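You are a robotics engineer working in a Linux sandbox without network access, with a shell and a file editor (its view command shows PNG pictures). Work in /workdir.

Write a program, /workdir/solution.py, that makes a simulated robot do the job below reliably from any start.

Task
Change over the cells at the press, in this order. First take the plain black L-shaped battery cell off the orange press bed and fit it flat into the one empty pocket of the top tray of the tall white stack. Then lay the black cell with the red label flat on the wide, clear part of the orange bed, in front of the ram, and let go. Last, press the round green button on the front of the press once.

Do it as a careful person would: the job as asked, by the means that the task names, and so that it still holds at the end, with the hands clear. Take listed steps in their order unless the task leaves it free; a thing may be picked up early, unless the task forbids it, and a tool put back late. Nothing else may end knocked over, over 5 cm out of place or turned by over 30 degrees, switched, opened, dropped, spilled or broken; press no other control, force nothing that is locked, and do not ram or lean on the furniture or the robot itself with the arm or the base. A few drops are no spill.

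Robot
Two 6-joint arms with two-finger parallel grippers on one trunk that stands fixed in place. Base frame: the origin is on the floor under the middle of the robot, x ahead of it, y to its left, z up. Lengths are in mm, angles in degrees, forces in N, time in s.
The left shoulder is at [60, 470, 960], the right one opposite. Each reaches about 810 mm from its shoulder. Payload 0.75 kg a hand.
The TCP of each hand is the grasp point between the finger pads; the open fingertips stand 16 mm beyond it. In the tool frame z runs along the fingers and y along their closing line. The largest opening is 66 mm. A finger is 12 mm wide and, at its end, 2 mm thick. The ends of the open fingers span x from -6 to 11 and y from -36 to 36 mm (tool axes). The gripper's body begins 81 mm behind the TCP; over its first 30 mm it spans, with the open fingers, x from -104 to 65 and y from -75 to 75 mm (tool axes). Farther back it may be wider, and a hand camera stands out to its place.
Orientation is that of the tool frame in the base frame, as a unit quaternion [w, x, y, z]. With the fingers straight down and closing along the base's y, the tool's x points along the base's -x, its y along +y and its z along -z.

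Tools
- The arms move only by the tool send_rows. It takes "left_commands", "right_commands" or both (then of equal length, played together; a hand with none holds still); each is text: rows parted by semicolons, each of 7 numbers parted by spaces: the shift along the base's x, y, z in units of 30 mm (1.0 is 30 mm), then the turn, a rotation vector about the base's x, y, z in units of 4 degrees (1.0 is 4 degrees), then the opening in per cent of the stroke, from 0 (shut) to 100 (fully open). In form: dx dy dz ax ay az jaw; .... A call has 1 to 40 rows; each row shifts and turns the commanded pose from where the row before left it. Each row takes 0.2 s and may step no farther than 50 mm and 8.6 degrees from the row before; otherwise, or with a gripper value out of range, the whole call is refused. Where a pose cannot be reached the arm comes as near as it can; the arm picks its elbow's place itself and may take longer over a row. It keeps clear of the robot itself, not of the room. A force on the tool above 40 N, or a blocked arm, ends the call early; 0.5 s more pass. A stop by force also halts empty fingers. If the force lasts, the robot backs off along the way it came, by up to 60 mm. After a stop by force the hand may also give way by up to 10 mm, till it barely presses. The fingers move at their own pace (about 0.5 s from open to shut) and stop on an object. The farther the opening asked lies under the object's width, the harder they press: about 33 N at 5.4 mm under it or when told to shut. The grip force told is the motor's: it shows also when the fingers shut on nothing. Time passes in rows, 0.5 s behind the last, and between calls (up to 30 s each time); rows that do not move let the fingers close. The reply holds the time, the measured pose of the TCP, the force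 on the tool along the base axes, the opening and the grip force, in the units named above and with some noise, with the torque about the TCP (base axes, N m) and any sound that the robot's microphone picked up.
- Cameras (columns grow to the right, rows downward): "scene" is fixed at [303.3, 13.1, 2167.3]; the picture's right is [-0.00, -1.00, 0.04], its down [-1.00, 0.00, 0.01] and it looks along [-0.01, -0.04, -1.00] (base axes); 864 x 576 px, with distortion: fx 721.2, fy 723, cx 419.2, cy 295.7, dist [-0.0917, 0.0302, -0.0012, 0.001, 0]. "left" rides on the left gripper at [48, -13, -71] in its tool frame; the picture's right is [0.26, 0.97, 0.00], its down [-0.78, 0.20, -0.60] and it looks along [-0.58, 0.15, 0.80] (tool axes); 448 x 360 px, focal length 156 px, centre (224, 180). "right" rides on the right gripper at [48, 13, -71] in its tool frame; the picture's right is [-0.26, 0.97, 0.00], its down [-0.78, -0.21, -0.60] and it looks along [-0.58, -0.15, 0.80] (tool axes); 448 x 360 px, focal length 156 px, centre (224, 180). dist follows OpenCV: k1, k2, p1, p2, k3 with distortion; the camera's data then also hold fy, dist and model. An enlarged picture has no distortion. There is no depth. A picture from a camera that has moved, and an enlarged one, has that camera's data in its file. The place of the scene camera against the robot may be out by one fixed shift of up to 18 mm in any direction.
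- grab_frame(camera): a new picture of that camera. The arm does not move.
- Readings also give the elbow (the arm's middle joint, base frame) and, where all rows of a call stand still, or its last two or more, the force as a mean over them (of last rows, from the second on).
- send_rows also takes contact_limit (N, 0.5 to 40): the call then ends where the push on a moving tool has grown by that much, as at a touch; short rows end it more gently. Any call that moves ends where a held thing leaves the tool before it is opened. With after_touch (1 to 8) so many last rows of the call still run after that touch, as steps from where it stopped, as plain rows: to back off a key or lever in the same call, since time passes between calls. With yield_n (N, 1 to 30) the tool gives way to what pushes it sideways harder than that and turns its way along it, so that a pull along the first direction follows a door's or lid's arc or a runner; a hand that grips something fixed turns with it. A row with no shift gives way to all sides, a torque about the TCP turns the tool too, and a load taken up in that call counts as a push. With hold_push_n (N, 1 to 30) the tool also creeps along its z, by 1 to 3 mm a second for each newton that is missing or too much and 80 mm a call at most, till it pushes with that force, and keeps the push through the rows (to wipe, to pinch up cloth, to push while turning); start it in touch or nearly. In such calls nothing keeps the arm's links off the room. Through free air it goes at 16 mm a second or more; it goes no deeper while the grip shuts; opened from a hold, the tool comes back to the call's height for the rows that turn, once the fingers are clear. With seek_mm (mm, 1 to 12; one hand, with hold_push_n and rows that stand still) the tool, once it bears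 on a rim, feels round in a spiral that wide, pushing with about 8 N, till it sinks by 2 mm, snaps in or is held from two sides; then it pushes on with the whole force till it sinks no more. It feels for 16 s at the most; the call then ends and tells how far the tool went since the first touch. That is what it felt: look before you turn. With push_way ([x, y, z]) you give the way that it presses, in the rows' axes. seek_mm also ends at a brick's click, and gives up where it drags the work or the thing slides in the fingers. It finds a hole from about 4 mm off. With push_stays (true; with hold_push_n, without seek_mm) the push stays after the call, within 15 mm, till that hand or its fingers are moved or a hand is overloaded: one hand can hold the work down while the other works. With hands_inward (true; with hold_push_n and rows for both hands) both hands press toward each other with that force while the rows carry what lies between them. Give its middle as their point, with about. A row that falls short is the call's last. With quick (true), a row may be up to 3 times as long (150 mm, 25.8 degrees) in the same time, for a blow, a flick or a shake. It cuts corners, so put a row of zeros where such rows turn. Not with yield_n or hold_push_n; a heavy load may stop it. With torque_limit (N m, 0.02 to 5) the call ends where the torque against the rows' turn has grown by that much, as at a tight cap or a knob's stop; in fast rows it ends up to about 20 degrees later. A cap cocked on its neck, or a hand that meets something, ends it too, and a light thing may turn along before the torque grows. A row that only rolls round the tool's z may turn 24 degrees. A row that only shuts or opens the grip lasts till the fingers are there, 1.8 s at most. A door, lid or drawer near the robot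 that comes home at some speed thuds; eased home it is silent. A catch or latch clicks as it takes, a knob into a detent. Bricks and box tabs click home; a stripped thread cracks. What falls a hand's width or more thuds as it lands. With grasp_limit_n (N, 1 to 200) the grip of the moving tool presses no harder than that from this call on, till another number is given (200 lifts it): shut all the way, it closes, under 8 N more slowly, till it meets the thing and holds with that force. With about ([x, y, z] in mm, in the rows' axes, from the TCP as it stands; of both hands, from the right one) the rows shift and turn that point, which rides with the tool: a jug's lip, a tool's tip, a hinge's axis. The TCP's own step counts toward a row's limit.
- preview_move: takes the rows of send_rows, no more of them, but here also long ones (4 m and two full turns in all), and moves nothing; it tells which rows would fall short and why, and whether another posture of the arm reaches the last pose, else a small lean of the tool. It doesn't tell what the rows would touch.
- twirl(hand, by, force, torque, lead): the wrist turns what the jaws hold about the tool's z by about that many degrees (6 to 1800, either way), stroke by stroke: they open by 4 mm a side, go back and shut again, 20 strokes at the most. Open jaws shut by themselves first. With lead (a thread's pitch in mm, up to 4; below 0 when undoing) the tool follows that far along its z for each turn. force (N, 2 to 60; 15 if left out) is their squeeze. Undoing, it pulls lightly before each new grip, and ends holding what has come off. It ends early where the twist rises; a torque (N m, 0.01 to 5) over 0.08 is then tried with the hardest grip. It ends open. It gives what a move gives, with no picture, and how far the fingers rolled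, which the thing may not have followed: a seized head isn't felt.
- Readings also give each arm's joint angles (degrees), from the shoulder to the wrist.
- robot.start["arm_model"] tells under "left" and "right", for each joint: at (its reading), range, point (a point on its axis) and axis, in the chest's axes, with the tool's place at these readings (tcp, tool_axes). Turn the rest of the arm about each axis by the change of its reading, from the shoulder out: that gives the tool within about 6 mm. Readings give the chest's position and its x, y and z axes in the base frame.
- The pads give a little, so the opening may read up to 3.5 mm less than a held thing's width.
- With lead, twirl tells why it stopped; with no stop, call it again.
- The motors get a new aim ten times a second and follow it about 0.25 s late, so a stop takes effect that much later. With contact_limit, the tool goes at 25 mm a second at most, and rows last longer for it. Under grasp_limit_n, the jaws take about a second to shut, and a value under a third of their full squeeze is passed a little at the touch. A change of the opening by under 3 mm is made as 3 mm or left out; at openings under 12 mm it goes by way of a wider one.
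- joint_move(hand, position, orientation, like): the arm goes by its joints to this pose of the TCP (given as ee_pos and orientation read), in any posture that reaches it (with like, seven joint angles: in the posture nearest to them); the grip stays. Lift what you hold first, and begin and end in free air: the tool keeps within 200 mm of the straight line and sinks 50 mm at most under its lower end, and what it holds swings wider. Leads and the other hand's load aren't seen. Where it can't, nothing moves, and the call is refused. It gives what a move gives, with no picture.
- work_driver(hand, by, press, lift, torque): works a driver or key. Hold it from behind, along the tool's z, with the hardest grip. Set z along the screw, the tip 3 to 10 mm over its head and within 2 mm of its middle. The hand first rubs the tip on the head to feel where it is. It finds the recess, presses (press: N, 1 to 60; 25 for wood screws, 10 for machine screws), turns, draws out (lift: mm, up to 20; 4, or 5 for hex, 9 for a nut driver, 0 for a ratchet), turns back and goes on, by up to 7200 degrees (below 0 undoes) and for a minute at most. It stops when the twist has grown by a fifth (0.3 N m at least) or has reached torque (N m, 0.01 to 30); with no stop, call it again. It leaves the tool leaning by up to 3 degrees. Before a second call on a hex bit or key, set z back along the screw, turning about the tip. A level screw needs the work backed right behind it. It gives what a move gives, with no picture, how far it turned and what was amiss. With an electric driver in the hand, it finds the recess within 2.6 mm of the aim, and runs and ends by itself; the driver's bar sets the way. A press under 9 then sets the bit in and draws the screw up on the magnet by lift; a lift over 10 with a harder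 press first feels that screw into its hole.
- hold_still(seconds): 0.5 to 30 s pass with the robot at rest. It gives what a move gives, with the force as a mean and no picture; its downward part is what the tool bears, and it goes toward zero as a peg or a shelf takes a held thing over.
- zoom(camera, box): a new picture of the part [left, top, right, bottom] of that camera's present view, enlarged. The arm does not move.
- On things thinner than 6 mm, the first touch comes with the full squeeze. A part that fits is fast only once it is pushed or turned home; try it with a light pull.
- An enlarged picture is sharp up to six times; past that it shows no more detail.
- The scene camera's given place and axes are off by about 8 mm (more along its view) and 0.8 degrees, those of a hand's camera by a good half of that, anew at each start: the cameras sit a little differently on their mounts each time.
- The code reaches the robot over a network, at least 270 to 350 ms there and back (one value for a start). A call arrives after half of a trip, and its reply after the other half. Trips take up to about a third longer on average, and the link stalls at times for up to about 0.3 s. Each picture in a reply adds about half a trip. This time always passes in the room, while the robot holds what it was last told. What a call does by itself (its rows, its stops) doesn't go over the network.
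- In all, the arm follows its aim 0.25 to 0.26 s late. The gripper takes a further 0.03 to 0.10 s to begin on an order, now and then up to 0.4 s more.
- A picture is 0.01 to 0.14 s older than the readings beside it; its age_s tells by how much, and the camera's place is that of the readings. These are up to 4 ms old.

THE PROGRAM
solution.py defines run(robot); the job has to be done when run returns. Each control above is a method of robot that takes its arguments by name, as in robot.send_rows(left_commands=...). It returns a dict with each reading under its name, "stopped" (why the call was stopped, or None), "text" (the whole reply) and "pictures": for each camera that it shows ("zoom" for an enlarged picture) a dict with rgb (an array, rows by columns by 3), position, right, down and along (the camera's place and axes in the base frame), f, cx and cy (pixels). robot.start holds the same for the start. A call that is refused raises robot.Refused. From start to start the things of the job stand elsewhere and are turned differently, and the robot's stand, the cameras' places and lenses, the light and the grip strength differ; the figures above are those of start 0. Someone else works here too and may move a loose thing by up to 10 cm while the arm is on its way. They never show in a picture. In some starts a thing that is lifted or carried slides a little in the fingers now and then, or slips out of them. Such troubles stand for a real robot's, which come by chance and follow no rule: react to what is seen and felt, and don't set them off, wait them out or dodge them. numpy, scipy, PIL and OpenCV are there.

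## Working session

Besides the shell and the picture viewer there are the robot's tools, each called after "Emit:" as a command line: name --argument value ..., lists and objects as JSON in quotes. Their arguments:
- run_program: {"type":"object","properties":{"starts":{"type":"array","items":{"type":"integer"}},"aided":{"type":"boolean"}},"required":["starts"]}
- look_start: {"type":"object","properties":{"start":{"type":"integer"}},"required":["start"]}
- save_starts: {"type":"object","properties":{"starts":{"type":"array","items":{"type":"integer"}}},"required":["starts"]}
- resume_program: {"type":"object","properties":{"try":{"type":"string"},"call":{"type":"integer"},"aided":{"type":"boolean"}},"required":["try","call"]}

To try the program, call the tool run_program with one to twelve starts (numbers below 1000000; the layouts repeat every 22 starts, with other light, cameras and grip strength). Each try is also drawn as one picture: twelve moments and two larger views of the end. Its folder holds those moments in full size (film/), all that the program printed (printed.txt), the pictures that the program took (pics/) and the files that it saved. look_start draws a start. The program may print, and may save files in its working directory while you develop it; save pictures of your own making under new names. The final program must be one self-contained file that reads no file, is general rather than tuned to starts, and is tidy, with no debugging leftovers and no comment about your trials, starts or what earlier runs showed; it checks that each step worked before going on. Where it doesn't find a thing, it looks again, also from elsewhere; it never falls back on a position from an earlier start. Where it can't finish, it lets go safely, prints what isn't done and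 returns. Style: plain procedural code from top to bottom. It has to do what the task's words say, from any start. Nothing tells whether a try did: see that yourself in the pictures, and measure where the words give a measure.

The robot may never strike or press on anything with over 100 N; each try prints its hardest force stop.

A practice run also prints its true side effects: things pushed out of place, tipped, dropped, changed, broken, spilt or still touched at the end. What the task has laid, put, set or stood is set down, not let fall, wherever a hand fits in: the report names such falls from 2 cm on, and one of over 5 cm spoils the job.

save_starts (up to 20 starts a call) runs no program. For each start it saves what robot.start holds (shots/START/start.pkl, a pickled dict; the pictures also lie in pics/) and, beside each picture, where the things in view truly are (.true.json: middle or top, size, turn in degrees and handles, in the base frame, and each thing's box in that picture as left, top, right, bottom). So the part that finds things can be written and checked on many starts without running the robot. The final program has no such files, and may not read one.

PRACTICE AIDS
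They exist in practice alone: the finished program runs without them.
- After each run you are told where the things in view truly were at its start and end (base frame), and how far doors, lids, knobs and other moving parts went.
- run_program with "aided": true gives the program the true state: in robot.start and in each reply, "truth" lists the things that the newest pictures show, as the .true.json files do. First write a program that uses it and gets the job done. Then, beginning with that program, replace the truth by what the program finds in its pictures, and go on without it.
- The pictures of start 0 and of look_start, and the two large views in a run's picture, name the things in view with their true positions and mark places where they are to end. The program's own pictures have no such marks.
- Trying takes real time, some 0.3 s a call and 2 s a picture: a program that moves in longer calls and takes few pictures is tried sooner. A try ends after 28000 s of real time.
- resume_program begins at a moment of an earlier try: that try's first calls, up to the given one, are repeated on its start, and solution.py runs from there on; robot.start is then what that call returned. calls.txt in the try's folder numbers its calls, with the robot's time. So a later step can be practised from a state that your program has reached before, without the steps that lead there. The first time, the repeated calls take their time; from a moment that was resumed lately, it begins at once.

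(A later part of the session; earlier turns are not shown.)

Emit:
run_program --starts '[1]'

```text
start 1: the program ran to its end; ended at 21 s after 16 calls; force stops 0; side effects: none; picture: runs/004_start1/film.png
truly, at the start (base frame, mm): battery cell middle [433.0, 13.0, 877.0], turned -1.0 degrees; top tray middle right pocket top [429.0, 201.0, 860.0], turned -89.0 degrees; red-flagged battery cell middle [390.0, -340.0, 762.0], turned -90.0 degrees; orange press bed top [425.0, -2.0, 875.0], turned -90.0 degrees; press ram middle [529.0, -50.0, 931.0], slid to 0.0 (shut 0.0, open 10.0); cell tabs middle [427.0, -371.0, 762.0], turned to -0.0 degrees (shut 0.0, open 20.0); caliper thumb wheel middle [439.0, -434.0, 766.0], turned to 38.2 degrees (shut 0.0, open 360.0); caliper slider middle [483.0, -436.0, 769.0], slid to 4.0 (shut 0.0, open 190.0); press power switch middle [348.0, -120.0, 789.0], turned to 22.0 degrees (shut -22.0, open 22.0); digital caliper middle [393.0, -440.0, 763.0], turned -167.0 degrees; parts bin middle [718.0, -344.0, 854.0], turned -90.0 degrees; gauge zero key middle [620.0, 900.0, 921.0], slid to -0.0 (shut 0.0, open 2.0); cell tabs middle [464.0, 50.0, 878.0], turned to 18.0 degrees (shut 0.0, open 20.0); desk fan vanes middle [763.0, -105.0, 1075.0], turned to 0.0 degrees (shut 0.0, open 180.0); parts bin middle [718.0, -344.0, 792.0], turned -90.0 degrees; battery cell middle [426.0, 325.0, 862.0], turned -88.0 degrees
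truly, at the end (base frame, mm): battery cell middle [433.0, 13.0, 877.0], turned -1.0 degrees; top tray middle right pocket top [429.0, 201.0, 860.0], turned -89.0 degrees; red-flagged battery cell middle [390.0, -340.0, 762.0], turned -90.0 degrees; orange press bed top [425.0, -2.0, 875.0], turned -90.0 degrees; green press button middle [368.0, -110.0, 836.0], slid to -0.0 (shut 0.0, open 3.0); counter reset button middle [371.0, -58.0, 836.0], slid to -0.0 (shut 0.0, open 2.0); cell tray middle [426.0, 263.0, 861.0], turned -89.0 degrees; press power switch middle [348.0, -120.0, 789.0], turned to 22.0 degrees (shut -22.0, open 22.0); cell tray middle [426.0, 263.0, 852.0], turned -89.0 degrees; battery cell middle [330.0, 199.0, 862.0], turned -89.0 degrees; cell tray middle [426.0, 263.0, 842.0], turned -89.0 degrees; cell tabs middle [364.0, 293.0, 863.0], turned to 17.4 degrees (shut 0.0, open 20.0); cell tabs middle [463.0, 295.0, 863.0], turned to 17.4 degrees (shut 0.0, open 20.0); cell tray middle [426.0, 263.0, 833.0], turned -89.0 degrees; battery cell middle [528.0, 203.0, 862.0], turned -89.0 degrees; battery cell middle [426.0, 325.0, 862.0], turned -88.0 degrees
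truly, parts that move: press ram slides from 0 (shut) to 10 (open) mm: 0 at the start, 0 to 0 on the way, 0 at the end; cell tabs turns from 0 (shut) to 20 (open) degrees: -0 at the start, -0 to -0 on the way, -0 at the end; caliper thumb wheel turns from 0 (shut) to 360 (open) degrees: 38.2 at the start, 38.2 to 38.2 on the way, 38.2 at the end; caliper slider slides from 0 (shut) to 190 (open) mm: 4 at the start, 4 to 4 on the way, 4 at the end; press power switch turns from -22 (shut) to 22 (open) degrees: 22 at the start, 22 to 22 on the way, 22 at the end; gauge zero key slides from 0 (shut) to 2 (open) mm: -0 at the start, -0 to -0 on the way, -0 at the end; cell tabs turns from 0 (shut) to 20 (open) degrees: 18 at the start, 18 to 18 on the way, 18 at the end; desk fan vanes turns from 0 (shut) to 180 (open) degrees: 0 at the start, 0 to 0 on the way, 0 at the end
short: row 20, 21, 22, 23, 24, 25 (row 20: joint 6 at its end (1 is at the shoulder); short by 4.0 mm and 5.0 degrees; another posture of the arm reaches the last pose)
clock: 12.4
left_ee_pos: [412.8, 202.1, 986.0]
left_orientation: [0.632, -0.001, 0.775, -0.003]
left_contact_force: [2.7, -1.3, 5.8]
left_moment: [-0.03, 0.29, -0.12]
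left_grip_width: 66.0
left_gripper_force: 0.0
left_joint angles: [59.5, 9.1, 0.0, 128.2, -105.5, 60.8, 138.5]
left_elbow: [114.1, 377.8, 1246.8]
right_ee_pos: [429.0, -293.8, 1044.9]
right_orientation: [-0.004, -0.001, 1.0, -0.003]
right_contact_force: [1.0, 1.0, 1.4]
right_moment: [-0.08, 0.12, 0.0]
right_grip_width: 66.0
right_gripper_force: 0.1
right_joint angles: [25.5, 10.1, 0.0, 79.9, 0.0, 90.6, 25.4]
right_elbow: [160.1, -422.1, 1245.0]
left joints allow a turn about the tool's z of: [310.0, -30.0]
chest position: [0.1, 0.1, 959.9]
chest axes: [[1.0, 0.0, 0.0], [0.0, 1.0, 0.0], [0.0, 0.0, 1.0]]
clock: 16.3
left_ee_pos: [411.5, 204.8, 982.3]
left_orientation: [0.442, 0.456, 0.551, 0.542]
left_contact_force: [-5.0, 11.8, 3.9]
left_moment: [-0.16, 0.41, -0.1]
left_grip_width: 66.0
left_gripper_force: 0.0
left_joint angles: [62.9, 19.5, 0.0, 122.3, -101.8, 79.2, 52.4]
left_elbow: [130.9, 331.0, 1223.0]
right_ee_pos: [429.1, -293.6, 1045.0]
right_orientation: [-0.004, -0.001, 1.0, -0.003]
right_contact_force: [1.9, 0.5, 1.1]
right_moment: [-0.07, 0.1, -0.01]
right_grip_width: 66.0
right_gripper_force: 0.0
right_joint angles: [25.5, 10.1, 0.0, 80.0, 0.0, 90.6, 25.4]
right_elbow: [160.1, -422.1, 1245.0]
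left joints allow a turn about the tool's z of: [220.0, -120.0]
chest position: [0.1, 0.1, 959.9]
chest axes: [[1.0, 0.0, 0.0], [0.0, 1.0, 0.0], [0.0, 0.0, 1.0]]
clock: 20.3
left_ee_pos: [411.3, 203.9, 982.5]
left_orientation: [0.443, 0.456, 0.55, 0.542]
left_contact_force: [-0.6, 6.2, 3.5]
left_moment: [-0.14, 0.36, -0.13]
left_grip_width: 66.0
left_gripper_force: 0.0
left_joint angles: [63.0, 19.6, 0.0, 122.2, -101.8, 79.4, 52.3]
left_elbow: [131.0, 330.1, 1223.0]
right_ee_pos: [287.9, -124.6, 915.9]
right_orientation: [0.254, -0.001, 0.967, -0.008]
right_contact_force: [4.6, 9.2, 0.9]
right_moment: [-0.21, 0.12, -0.17]
right_grip_width: 66.0
right_gripper_force: 0.1
right_joint angles: [69.6, 10.7, 0.0, 110.2, -34.9, 54.4, 89.0]
right_elbow: [100.0, -362.8, 1243.9]
right joints allow a turn about the tool's z of: [80.0, -260.0]
chest position: [0.1, 0.1, 959.9]
chest axes: [[1.0, 0.0, 0.0], [0.0, 1.0, 0.0], [0.0, 0.0, 1.0]]
```

```bash
cd /workdir; cat > dev/grid.py <<'E'
import sys,cv2,numpy as np,glob
# grid.py out cols width files...
out,cols,W=sys.argv[1],int(sys.argv[2]),int(sys.argv[3])
fs=sys.argv[4:]
ims=[]
for f in fs:
    im=cv2.imread(f); s=W/im.shape[1]
    im=cv2.resize(im,None,fx=s,fy=s,interpolation=cv2.INTER_AREA if s<1 else cv2.INTER_CUBIC)
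    cv2.putText(im,f.split('/')[-1][:-4],(3,14),0,.5,(0,255,255),1)
    ims.append(im)
H=max(i.shape[0] for i in ims)
ims=[cv2.copyMakeBorder(i[:, :W],0,H-i.shape[0],0,max(0,W-i.shape[1]),cv2.BORDER_CONSTANT) for i in ims]
while len(ims)%cols: ims.append(np.zeros_like(ims[0]))
cv2.imwrite(out,np.vstack([np.hstack(ims[k:k+cols]) for k in range(0,len(ims),cols)]))
E
ls runs/004_start1/pics/*zoom.png; python3 dev/grid.py v/a.png 3 560 runs/004_start1/pics/*zoom.png; cat runs/004_start1/pics/00[2-3]_zoom.json; head -5 runs/004_start1/printed.txt
```

```text
runs/004_start1/pics/002_zoom.png
runs/004_start1/pics/003_zoom.png
runs/004_start1/pics/004_zoom.png
runs/004_start1/pics/007_zoom.png
runs/004_start1/pics/009_zoom.png
runs/004_start1/pics/013_zoom.png
runs/004_start1/pics/015_zoom.png
runs/004_start1/pics/018_zoom.png
runs/004_start1/pics/019_zoom.png
{"position": [364.5, 190.6, 1054.5], "right": [-0.2564, 0.9665, 0.0111], "down": [0.7921, 0.2035, 0.5755], "along": [0.554, 0.1564, -0.8177], "f": 156.3, "cx": 224.0, "cy": 180.0, "age_s": 0.013}{"position": [364.6, 190.6, 1054.6], "right": [-0.2564, 0.9665, 0.011], "down": [0.792, 0.2035, 0.5756], "along": [0.5541, 0.1563, -0.8177], "f": 312.7, "cx": 224.0, "cy": 240.0, "age_s": 0.028}[410.8, 203.8, 982.4] [-0.014, 0.0, 1.0, 0.002] 3.9
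dict_keys(['stopped', 'text', '1.00 times; it has an f, cx and cy of its own', 'pictures'])
33.0 0.1 6.6
0.0 25.9 8.3
left hand would fall short: row 20, 21, 22, 23, 24, 25 (row 20: joint 6 at its end (1 is at the shoulder); short by 4.0 mm and 5.0 degrees; another posture of the arm reaches the last pose)
```

View /workdir/v/a.png

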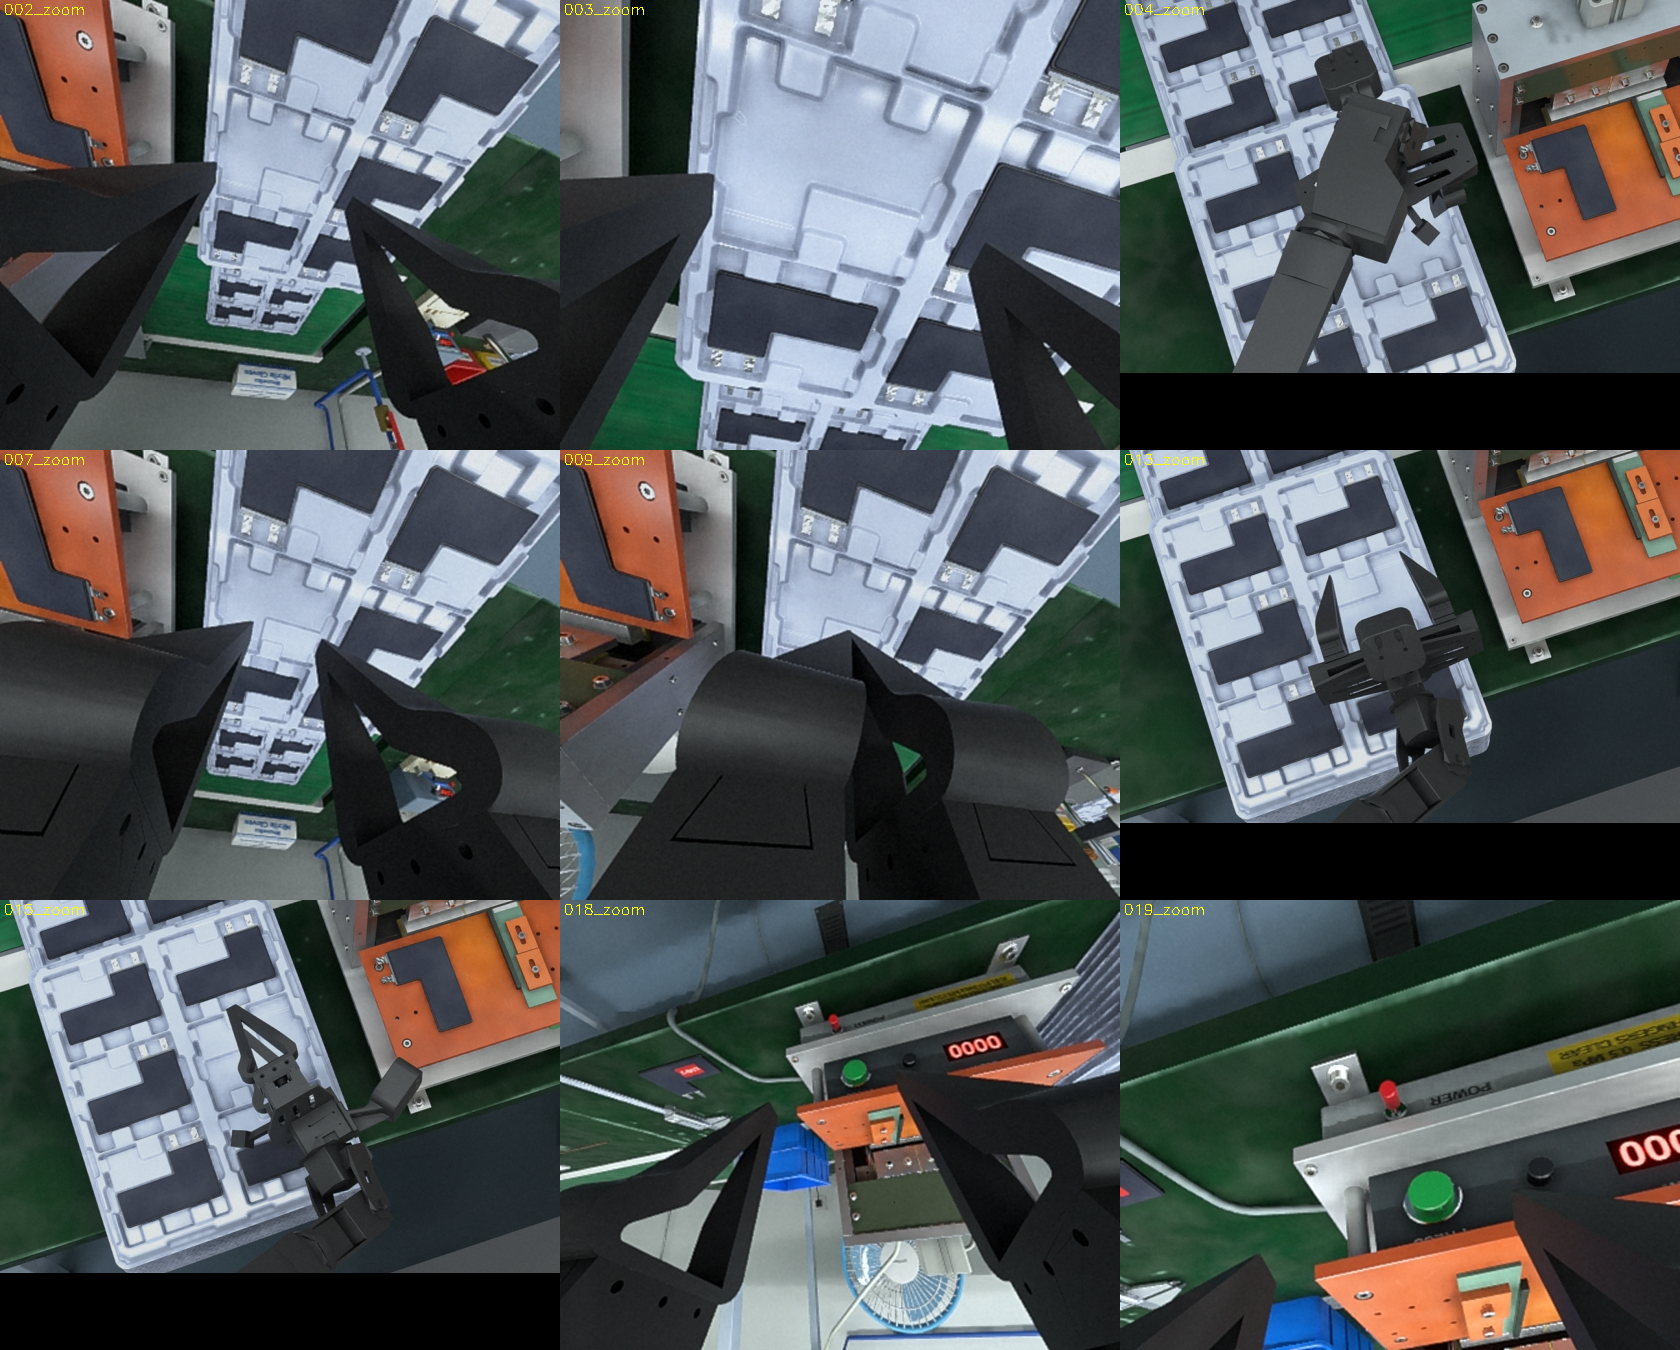

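```bash
cd /workdir; cat > dev/util.py <<'E'
import cv2,json,numpy as np
from scipy.spatial.transform import Rotation as Rot
def load(path):
    c=json.load(open(path+'.json'))
    c={k:(np.array(v,float) if isinstance(v,list) else v) for k,v in c.items()}
    c['rgb']=cv2.imread(path+'.png')[:,:,::-1].copy()
    return c
def proj(c,P):
    d=np.asarray(P,float)-c['position']
    x,y,z=d@c['right'],d@c['down'],d@c['along']
    x=x/z;y=y/z
    if 'dist' in c:
        k1,k2,p1,p2,k3=c['dist']; r=x*x+y*y; g=1+k1*r+k2*r*r+k3*r**3
        x,y=x*g+2*p1*x*y+p2*(r+2*x*x),y*g+p1*(r+2*y*y)+2*p2*x*y
    return np.stack([c['cx']+c['f']*x,c['cy']+c.get('fy',c['f'])*y],-1)
def rect(c,ctr,yaw,hx,hy,s,grid=10):
    # image right = local x, up = local y
    u=np.arange(-hx,hx,1/s);v=np.arange(hy,-hy,-1/s)
    U,V=np.meshgrid(u,v);a=np.radians(yaw)
    P=np.stack([ctr[0]+U*np.cos(a)-V*np.sin(a),ctr[1]+U*np.sin(a)+V*np.cos(a),0*U+ctr[2]],-1)
    m=(proj(c,P)-.5).astype(np.float32)
    im=cv2.remap(c['rgb'][:,:,::-1],m[...,0],m[...,1],cv2.INTER_CUBIC)
    return im
def ticks(im,hx,hy,s,grid=10):
    im=im.copy()
    for x in range(-int(hx//grid)*grid,int(hx)+1,grid):
        px=int((x+hx)*s); cv2.putText(im,str(x),(px-8,12),0,.35,(0,0,255),1)
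        for y in range(-int(hy//grid)*grid,int(hy)+1,grid):
            py=int((hy-y)*s); cv2.circle(im,(px,py),1,(0,0,255),-1)
    for y in range(-int(hy//grid)*grid,int(hy)+1,grid):
        cv2.putText(im,str(y),(0,int((hy-y)*s)+4),0,.35,(0,0,255),1)
    return im
E
cat > dev/t1.py <<'E'
from util import *
c=load('runs/003_start1/pics/002_zoom')
a=rect(c,[429,201,862],-89,80,70,6)
a=cv2.convertScaleAbs(a.astype(float)*2.2-270).astype(np.uint8)*(a>123)
c=load('runs/003_start1/pics/005_zoom')
b=rect(c,[433,13,877],-1,65,70,6)
cv2.imwrite('v/a.png',np.hstack([ticks(a,80,70,6),ticks(b,65,70,6)]))
E
PYTHONPATH=dev python3 dev/t1.py
```

```text
Traceback (most recent call last):
  File "/workdir/dev/t1.py", line 1, in <module>
    from util import *
  File "/workdir/dev/util.py", line 1, in <module>
    import cv2,json,numpy as np
ModuleNotFoundError: No module named 'cv2'
```

View /workdir/v/a.png

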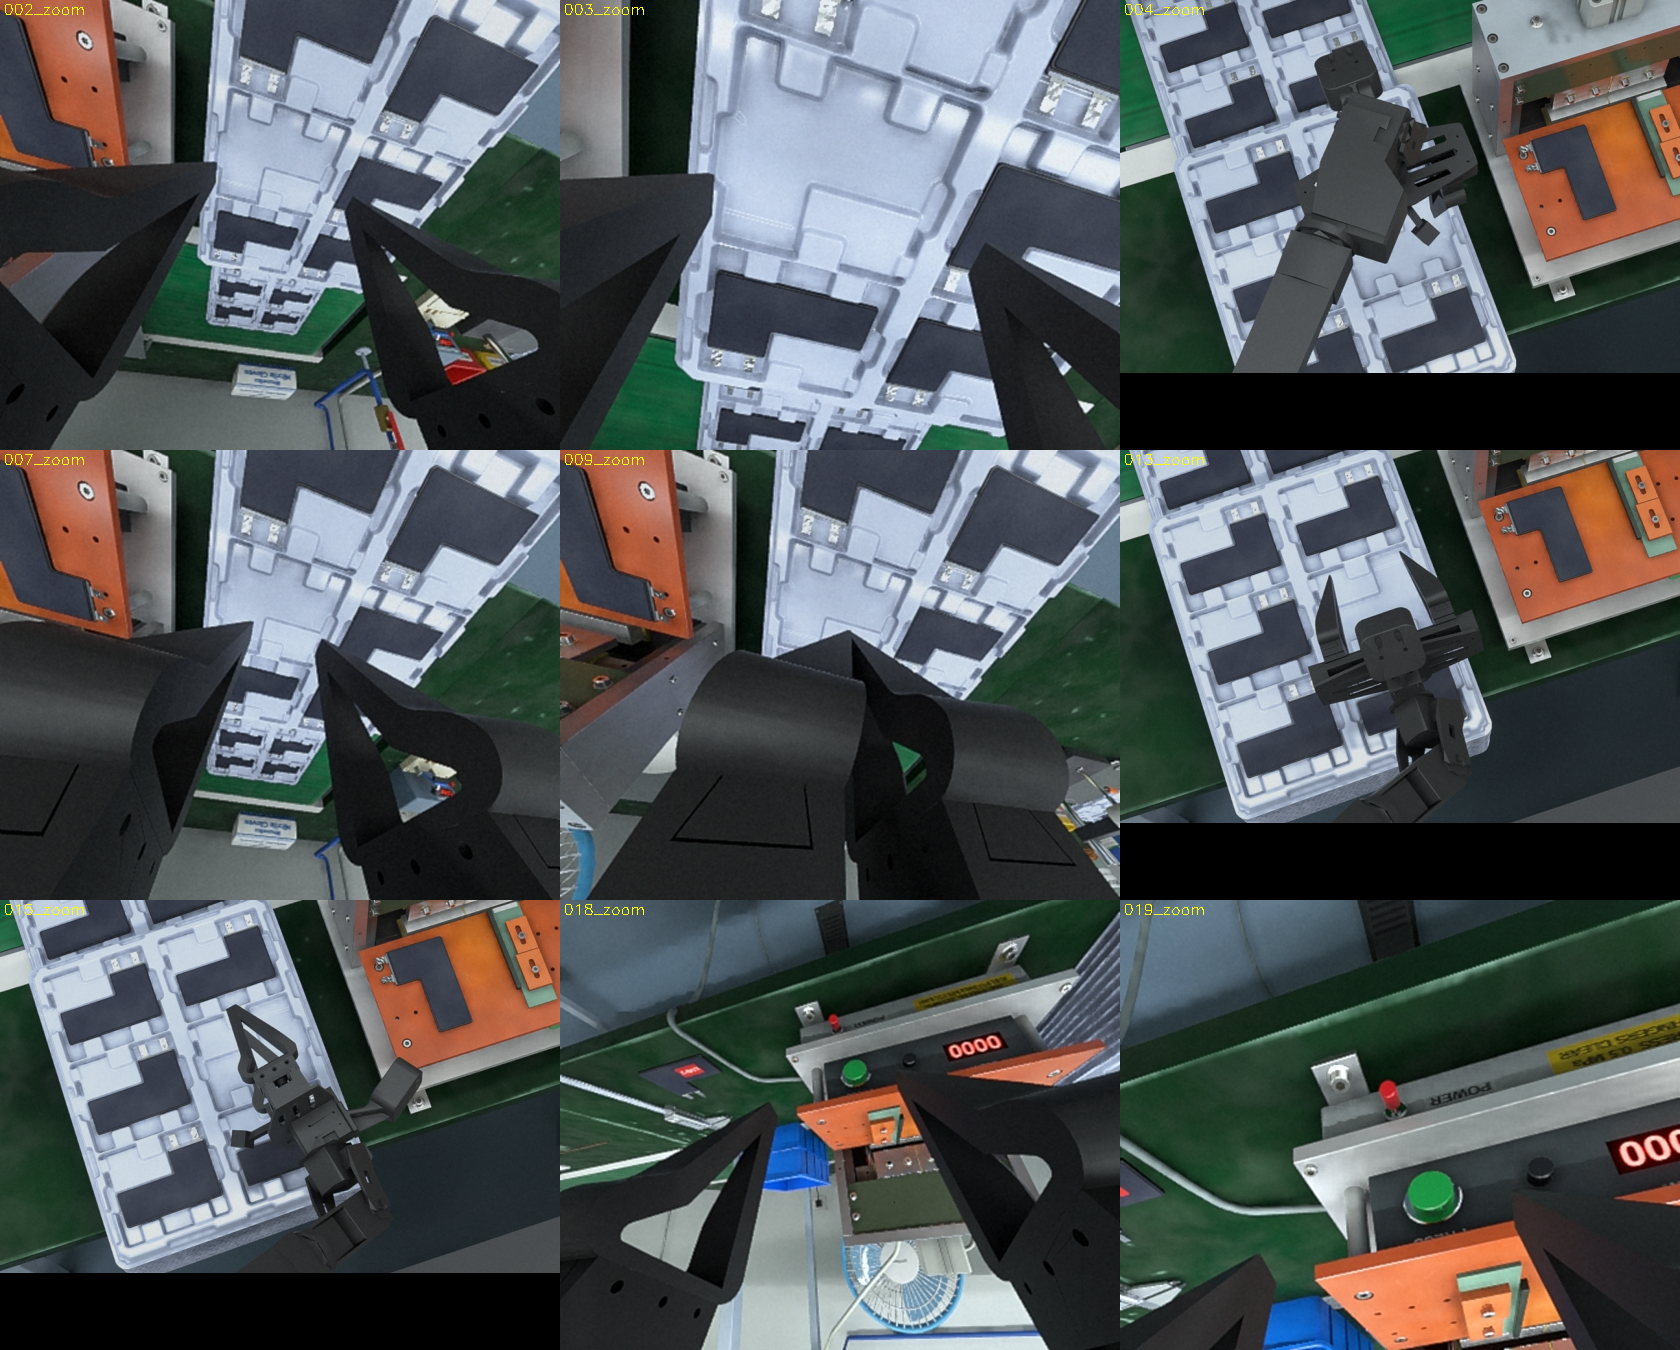

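```bash
cd /workdir; echo $PYTHONPATH; python3 dev/t1.py; python3 -c "import cv2,scipy,numpy;print(cv2.__version__,scipy.__version__,numpy.__version__)"
```

```text
4.12.0 1.16.1 2.3.5
```

View /workdir/v/a.png

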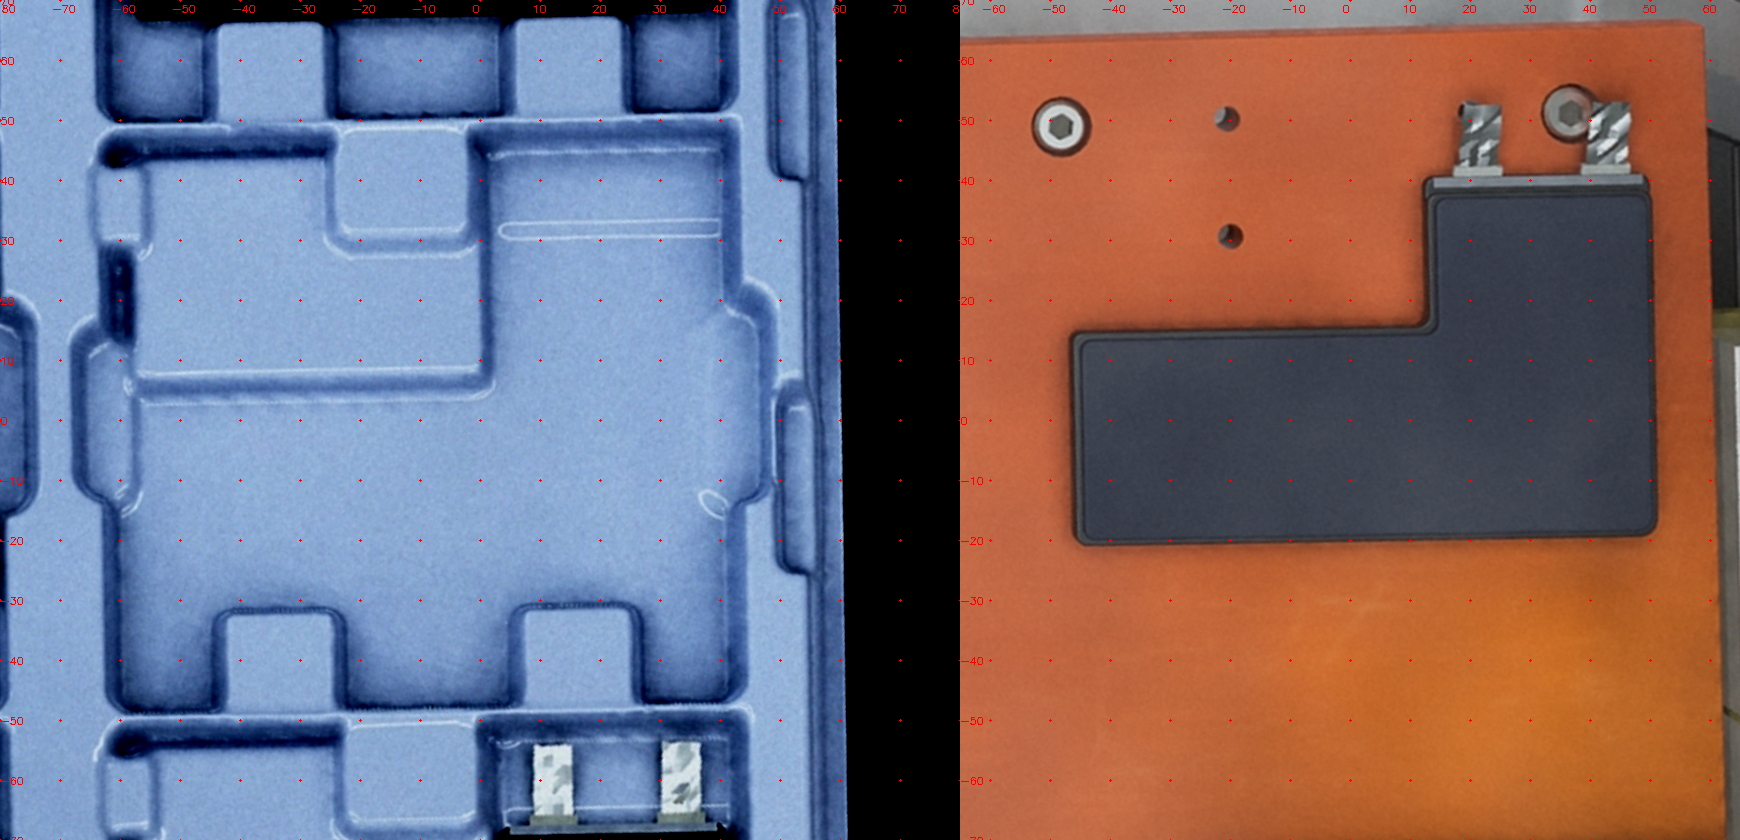

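```bash
cd /workdir; python3 - <<'E'
import pickle
for i in range(24):
    s=pickle.load(open(f'shots/{i}/start.pkl','rb'))
    p=s['pictures']
    print(i,[ (k,p[k]['f'],p[k]['cx'],p[k]['cy'],p[k]['rgb'].shape[:2],'dist' in p[k]) for k in ('scene','left','right')], s['left_orientation'])
E
cat > dev/base.py <<'E'
import numpy as np, pickle, cv2
from scipy.spatial.transform import Rotation as Rot
LOG=[]
def quat2R(q): return Rot.from_quat([q[1],q[2],q[3],q[0]]).as_matrix()
DOWN=np.diag([-1.,1,-1])
def RZ(a): return Rot.from_euler('z',a,degrees=True).as_matrix()
def RY(a): return Rot.from_euler('y',a,degrees=True).as_matrix()
def RX(a): return Rot.from_euler('x',a,degrees=True).as_matrix()
def proj(c,P):
    d=np.array(P)-c['position']; x,y,z=d@c['right'],d@c['down'],d@c['along']
    return c['cx']+c['f']*x/z, c['cy']+c['f']*y/z
def rows(dp,dr,jaw,n):
    r=' '.join(f'{v:.4f}' for v in list(np.array(dp)/30/n)+list(np.array(dr)/4/n))+f' {jaw}'
    return ';'.join([r]*n)
S={}
def go(robot,h,p,R,jaw=100,it=1,**kw):
    for k in range(it):
        r=S['r']
        dp=np.array(p)-r[h+'_ee_pos']; dr=Rot.from_matrix(R@quat2R(r[h+'_orientation']).T).as_rotvec(degrees=True)
        n=int(max(1,np.ceil(np.linalg.norm(dp)/30),np.ceil(np.linalg.norm(dr)/7)))
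        S['r']=r=robot.send_rows(**{h+'_commands':rows(dp,dr,jaw,n)},**kw)
        e=np.array(p)-r[h+'_ee_pos']; er=Rot.from_matrix(R@quat2R(r[h+'_orientation']).T).as_rotvec(degrees=True)
        print(h,k,'err',e.round(1),er.round(2),r['stopped'],r[h+'_contact_force'])
def shot(robot,cam,box,tag):
    p=robot.zoom(camera=cam,box=[int(b) for b in box])['pictures']['zoom']
    LOG.append(dict(tag=tag,cam=cam,pic=p,r={k:v for k,v in S['r'].items() if k not in('pictures','text')}))
    return p
def sz(robot,P,hmm,tag):
    c=robot.start['pictures']['scene']
    u,v=proj(c,P); h=hmm*c['f']/np.linalg.norm(np.array(P)-c['position'])
    return shot(robot,'scene',[max(0,u-h*1.5),max(0,v-h),min(864,u+h*1.5),min(576,v+h)],tag)
def save(): pickle.dump(LOG,open('log.pkl','wb'))
E
cat dev/base.py - > solution.py <<'E'
def run(robot):
    S['r']=robot.start
    T={}
    for p in robot.start['truth']: T.setdefault(p['name'],p)
    bed=np.array(T['orange press bed']['top']); cell=np.array(T['battery cell']['centre'])
    pk=bed+[4,203,-15]
    go(robot,'left',[330,540,1080],DOWN); go(robot,'right',[330,-540,1080],DOWN)
    sz(robot,bed+[30,-40,30],170,'press'); sz(robot,bed+[0,265,-15],200,'tray'); sz(robot,bed+[-35,-338,-115],170,'red')
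    go(robot,'left',pk+[-13,0,200],RZ(-90)@DOWN,it=2)
    shot(robot,'left',[0,0,448,360],'tray')
    for z in (150,100,70,50):
        go(robot,'left',pk+[-13,0,z],RZ(-90)@DOWN,it=3)
        shot(robot,'left',[0,0,448,360],'tray')
    for j in (100,75,50,25,0):
        go(robot,'left',pk+[-13,0,50],RZ(-90)@DOWN,jaw=j)
        shot(robot,'left',[112,90,336,270],'fing')
    go(robot,'left',pk+[-13,0,50],RZ(-90)@DOWN,jaw=25)
    shot(robot,'left',[185,120,265,184],'tip')
    go(robot,'left',pk+[-13,0,130],RZ(0)@DOWN,it=2)
    shot(robot,'left',[0,0,448,360],'tray')
    go(robot,'left',pk+[-13,30,130],RZ(90)@DOWN,it=2)
    shot(robot,'left',[0,0,448,360],'tray')
    go(robot,'left',pk+[-13,30,60],RZ(90)@DOWN,it=2)
    shot(robot,'left',[0,0,448,360],'tray')
    go(robot,'left',pk+[-13,30,130],RZ(0)@DOWN,it=1)
    go(robot,'left',bed+[-60,0,130],RZ(0)@DOWN,it=2)
    shot(robot,'left',[0,0,448,360],'bed')
    go(robot,'left',bed+[-70,0,60],RZ(0)@DOWN,it=2)
    shot(robot,'left',[0,0,448,360],'bed')
    c=shot(robot,'left',[112,90,336,270],'bed')
    save()
E
```

```text
0 [('scene', 721.2, 419.2, 295.7, (576, 864), True), ('left', 156.3, 224.0, 180.0, (360, 448), False), ('right', 156.3, 224.0, 180.0, (360, 448), False)] [-0.003, 0.0, 1.0, 0.005]
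1 [('scene', 631.7, 419.2, 295.7, (576, 864), True), ('left', 156.3, 224.0, 180.0, (360, 448), False), ('right', 156.3, 224.0, 180.0, (360, 448), False)] [-0.015, 0.0, 1.0, -0.009]
2 [('scene', 721.2, 419.2, 295.7, (576, 864), True), ('left', 156.3, 224.0, 180.0, (360, 448), False), ('right', 156.3, 224.0, 180.0, (360, 448), False)] [-0.003, 0.0, 1.0, 0.006]
3 [('scene', 642.3, 419.2, 295.7, (576, 864), True), ('left', 156.3, 224.0, 180.0, (360, 448), False), ('right', 156.3, 224.0, 180.0, (360, 448), False)] [-0.004, 0.0, 1.0, 0.006]
4 [('scene', 721.2, 419.2, 295.7, (576, 864), True), ('left', 156.3, 224.0, 180.0, (360, 448), False), ('right', 156.3, 224.0, 180.0, (360, 448), False)] [-0.004, 0.001, 1.0, 0.005]
5 [('scene', 721.2, 419.2, 295.7, (576, 864), True), ('left', 156.3, 224.0, 180.0, (360, 448), False), ('right', 156.3, 224.0, 180.0, (360, 448), False)] [-0.003, 0.001, 1.0, 0.005]
6 [('scene', 611.7, 419.2, 295.7, (576, 864), True), ('left', 156.3, 224.0, 180.0, (360, 448), False), ('right', 156.3, 224.0, 180.0, (360, 448), False)] [-0.003, 0.001, 1.0, 0.005]
7 [('scene', 620.8, 419.2, 295.7, (576, 864), True), ('left', 156.3, 224.0, 180.0, (360, 448), False), ('right', 156.3, 224.0, 180.0, (360, 448), False)] [-0.004, 0.001, 1.0, 0.005]
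8 [('scene', 721.2, 419.2, 295.7, (576, 864), True), ('left', 156.3, 224.0, 180.0, (360, 448), False), ('right', 156.3, 224.0, 180.0, (360, 448), False)] [-0.004, 0.001, 1.0, 0.005]
9 [('scene', 721.2, 419.2, 295.7, (576, 864), True), ('left', 156.3, 224.0, 180.0, (360, 448), False), ('right', 156.3, 224.0, 180.0, (360, 448), False)] [-0.003, 0.001, 1.0, 0.004]
10 [('scene', 579.1, 419.2, 295.7, (576, 864), True), ('left', 156.3, 224.0, 180.0, (360, 448), False), ('right', 156.3, 224.0, 180.0, (360, 448), False)] [-0.003, 0.001, 1.0, 0.005]
11 [('scene', 593.1, 419.2, 295.7, (576, 864), True), ('left', 156.3, 224.0, 180.0, (360, 448), False), ('right', 156.3, 224.0, 180.0, (360, 448), False)] [-0.004, 0.0, 1.0, 0.006]
12 [('scene', 720.2, 419.2, 295.7, (576, 864), True), ('left', 156.3, 224.0, 180.0, (360, 448), False), ('right', 156.3, 224.0, 180.0, (360, 448), False)] [-0.003, 0.001, 1.0, 0.006]
13 [('scene', 721.2, 419.2, 295.7, (576, 864), True), ('left', 156.3, 224.0, 180.0, (360, 448), False), ('right', 156.3, 224.0, 180.0, (360, 448), False)] [-0.003, 0.001, 1.0, 0.006]
14 [('scene', 721.2, 419.2, 295.7, (576, 864), True), ('left', 156.3, 224.0, 180.0, (360, 448), False), ('right', 156.3, 224.0, 180.0, (360, 448), False)] [-0.004, 0.0, 1.0, 0.004]
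15 [('scene', 721.2, 419.2, 295.7, (576, 864), True), ('left', 156.3, 224.0, 180.0, (360, 448), False), ('right', 156.3, 224.0, 180.0, (360, 448), False)] [-0.003, 0.001, 1.0, 0.004]
16 [('scene', 721.2, 419.2, 295.7, (576, 864), True), ('left', 156.3, 224.0, 180.0, (360, 448), False), ('right', 156.3, 224.0, 180.0, (360, 448), False)] [-0.003, 0.001, 1.0, 0.004]
17 [('scene', 721.2, 419.2, 295.7, (576, 864), True), ('left', 156.3, 224.0, 180.0, (360, 448), False), ('right', 156.3, 224.0, 180.0, (360, 448), False)] [-0.004, 0.001, 1.0, 0.004]
18 [('scene', 721.2, 419.2, 295.7, (576, 864), True), ('left', 156.3, 224.0, 180.0, (360, 448), False), ('right', 156.3, 224.0, 180.0, (360, 448), False)] [-0.004, 0.0, 1.0, 0.004]
19 [('scene', 592.6, 419.2, 295.7, (576, 864), True), ('left', 156.3, 224.0, 180.0, (360, 448), False), ('right', 156.3, 224.0, 180.0, (360, 448), False)] [-0.002, 0.001, 1.0, 0.005]
20 [('scene', 497.2, 419.2, 295.7, (576, 864), True), ('left', 156.3, 224.0, 180.0, (360, 448), False), ('right', 156.3, 224.0, 180.0, (360, 448), False)] [-0.002, 0.0, 1.0, 0.003]
21 [('scene', 693.7, 419.2, 295.7, (576, 864), True), ('left', 156.3, 224.0, 180.0, (360, 448), False), ('right', 156.3, 224.0, 180.0, (360, 448), False)] [-0.003, 0.0, 1.0, 0.004]
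22 [('scene', 693.1, 419.2, 295.7, (576, 864), True), ('left', 156.3, 224.0, 180.0, (360, 448), False), ('right', 156.3, 224.0, 180.0, (360, 448), False)] [-0.015, 0.0, 1.0, -0.01]
23 [('scene', 721.2, 419.2, 295.7, (576, 864), True), ('left', 156.3, 224.0, 180.0, (360, 448), False), ('right', 156.3, 224.0, 180.0, (360, 448), False)] [-0.015, 0.0, 1.0, -0.009]
```

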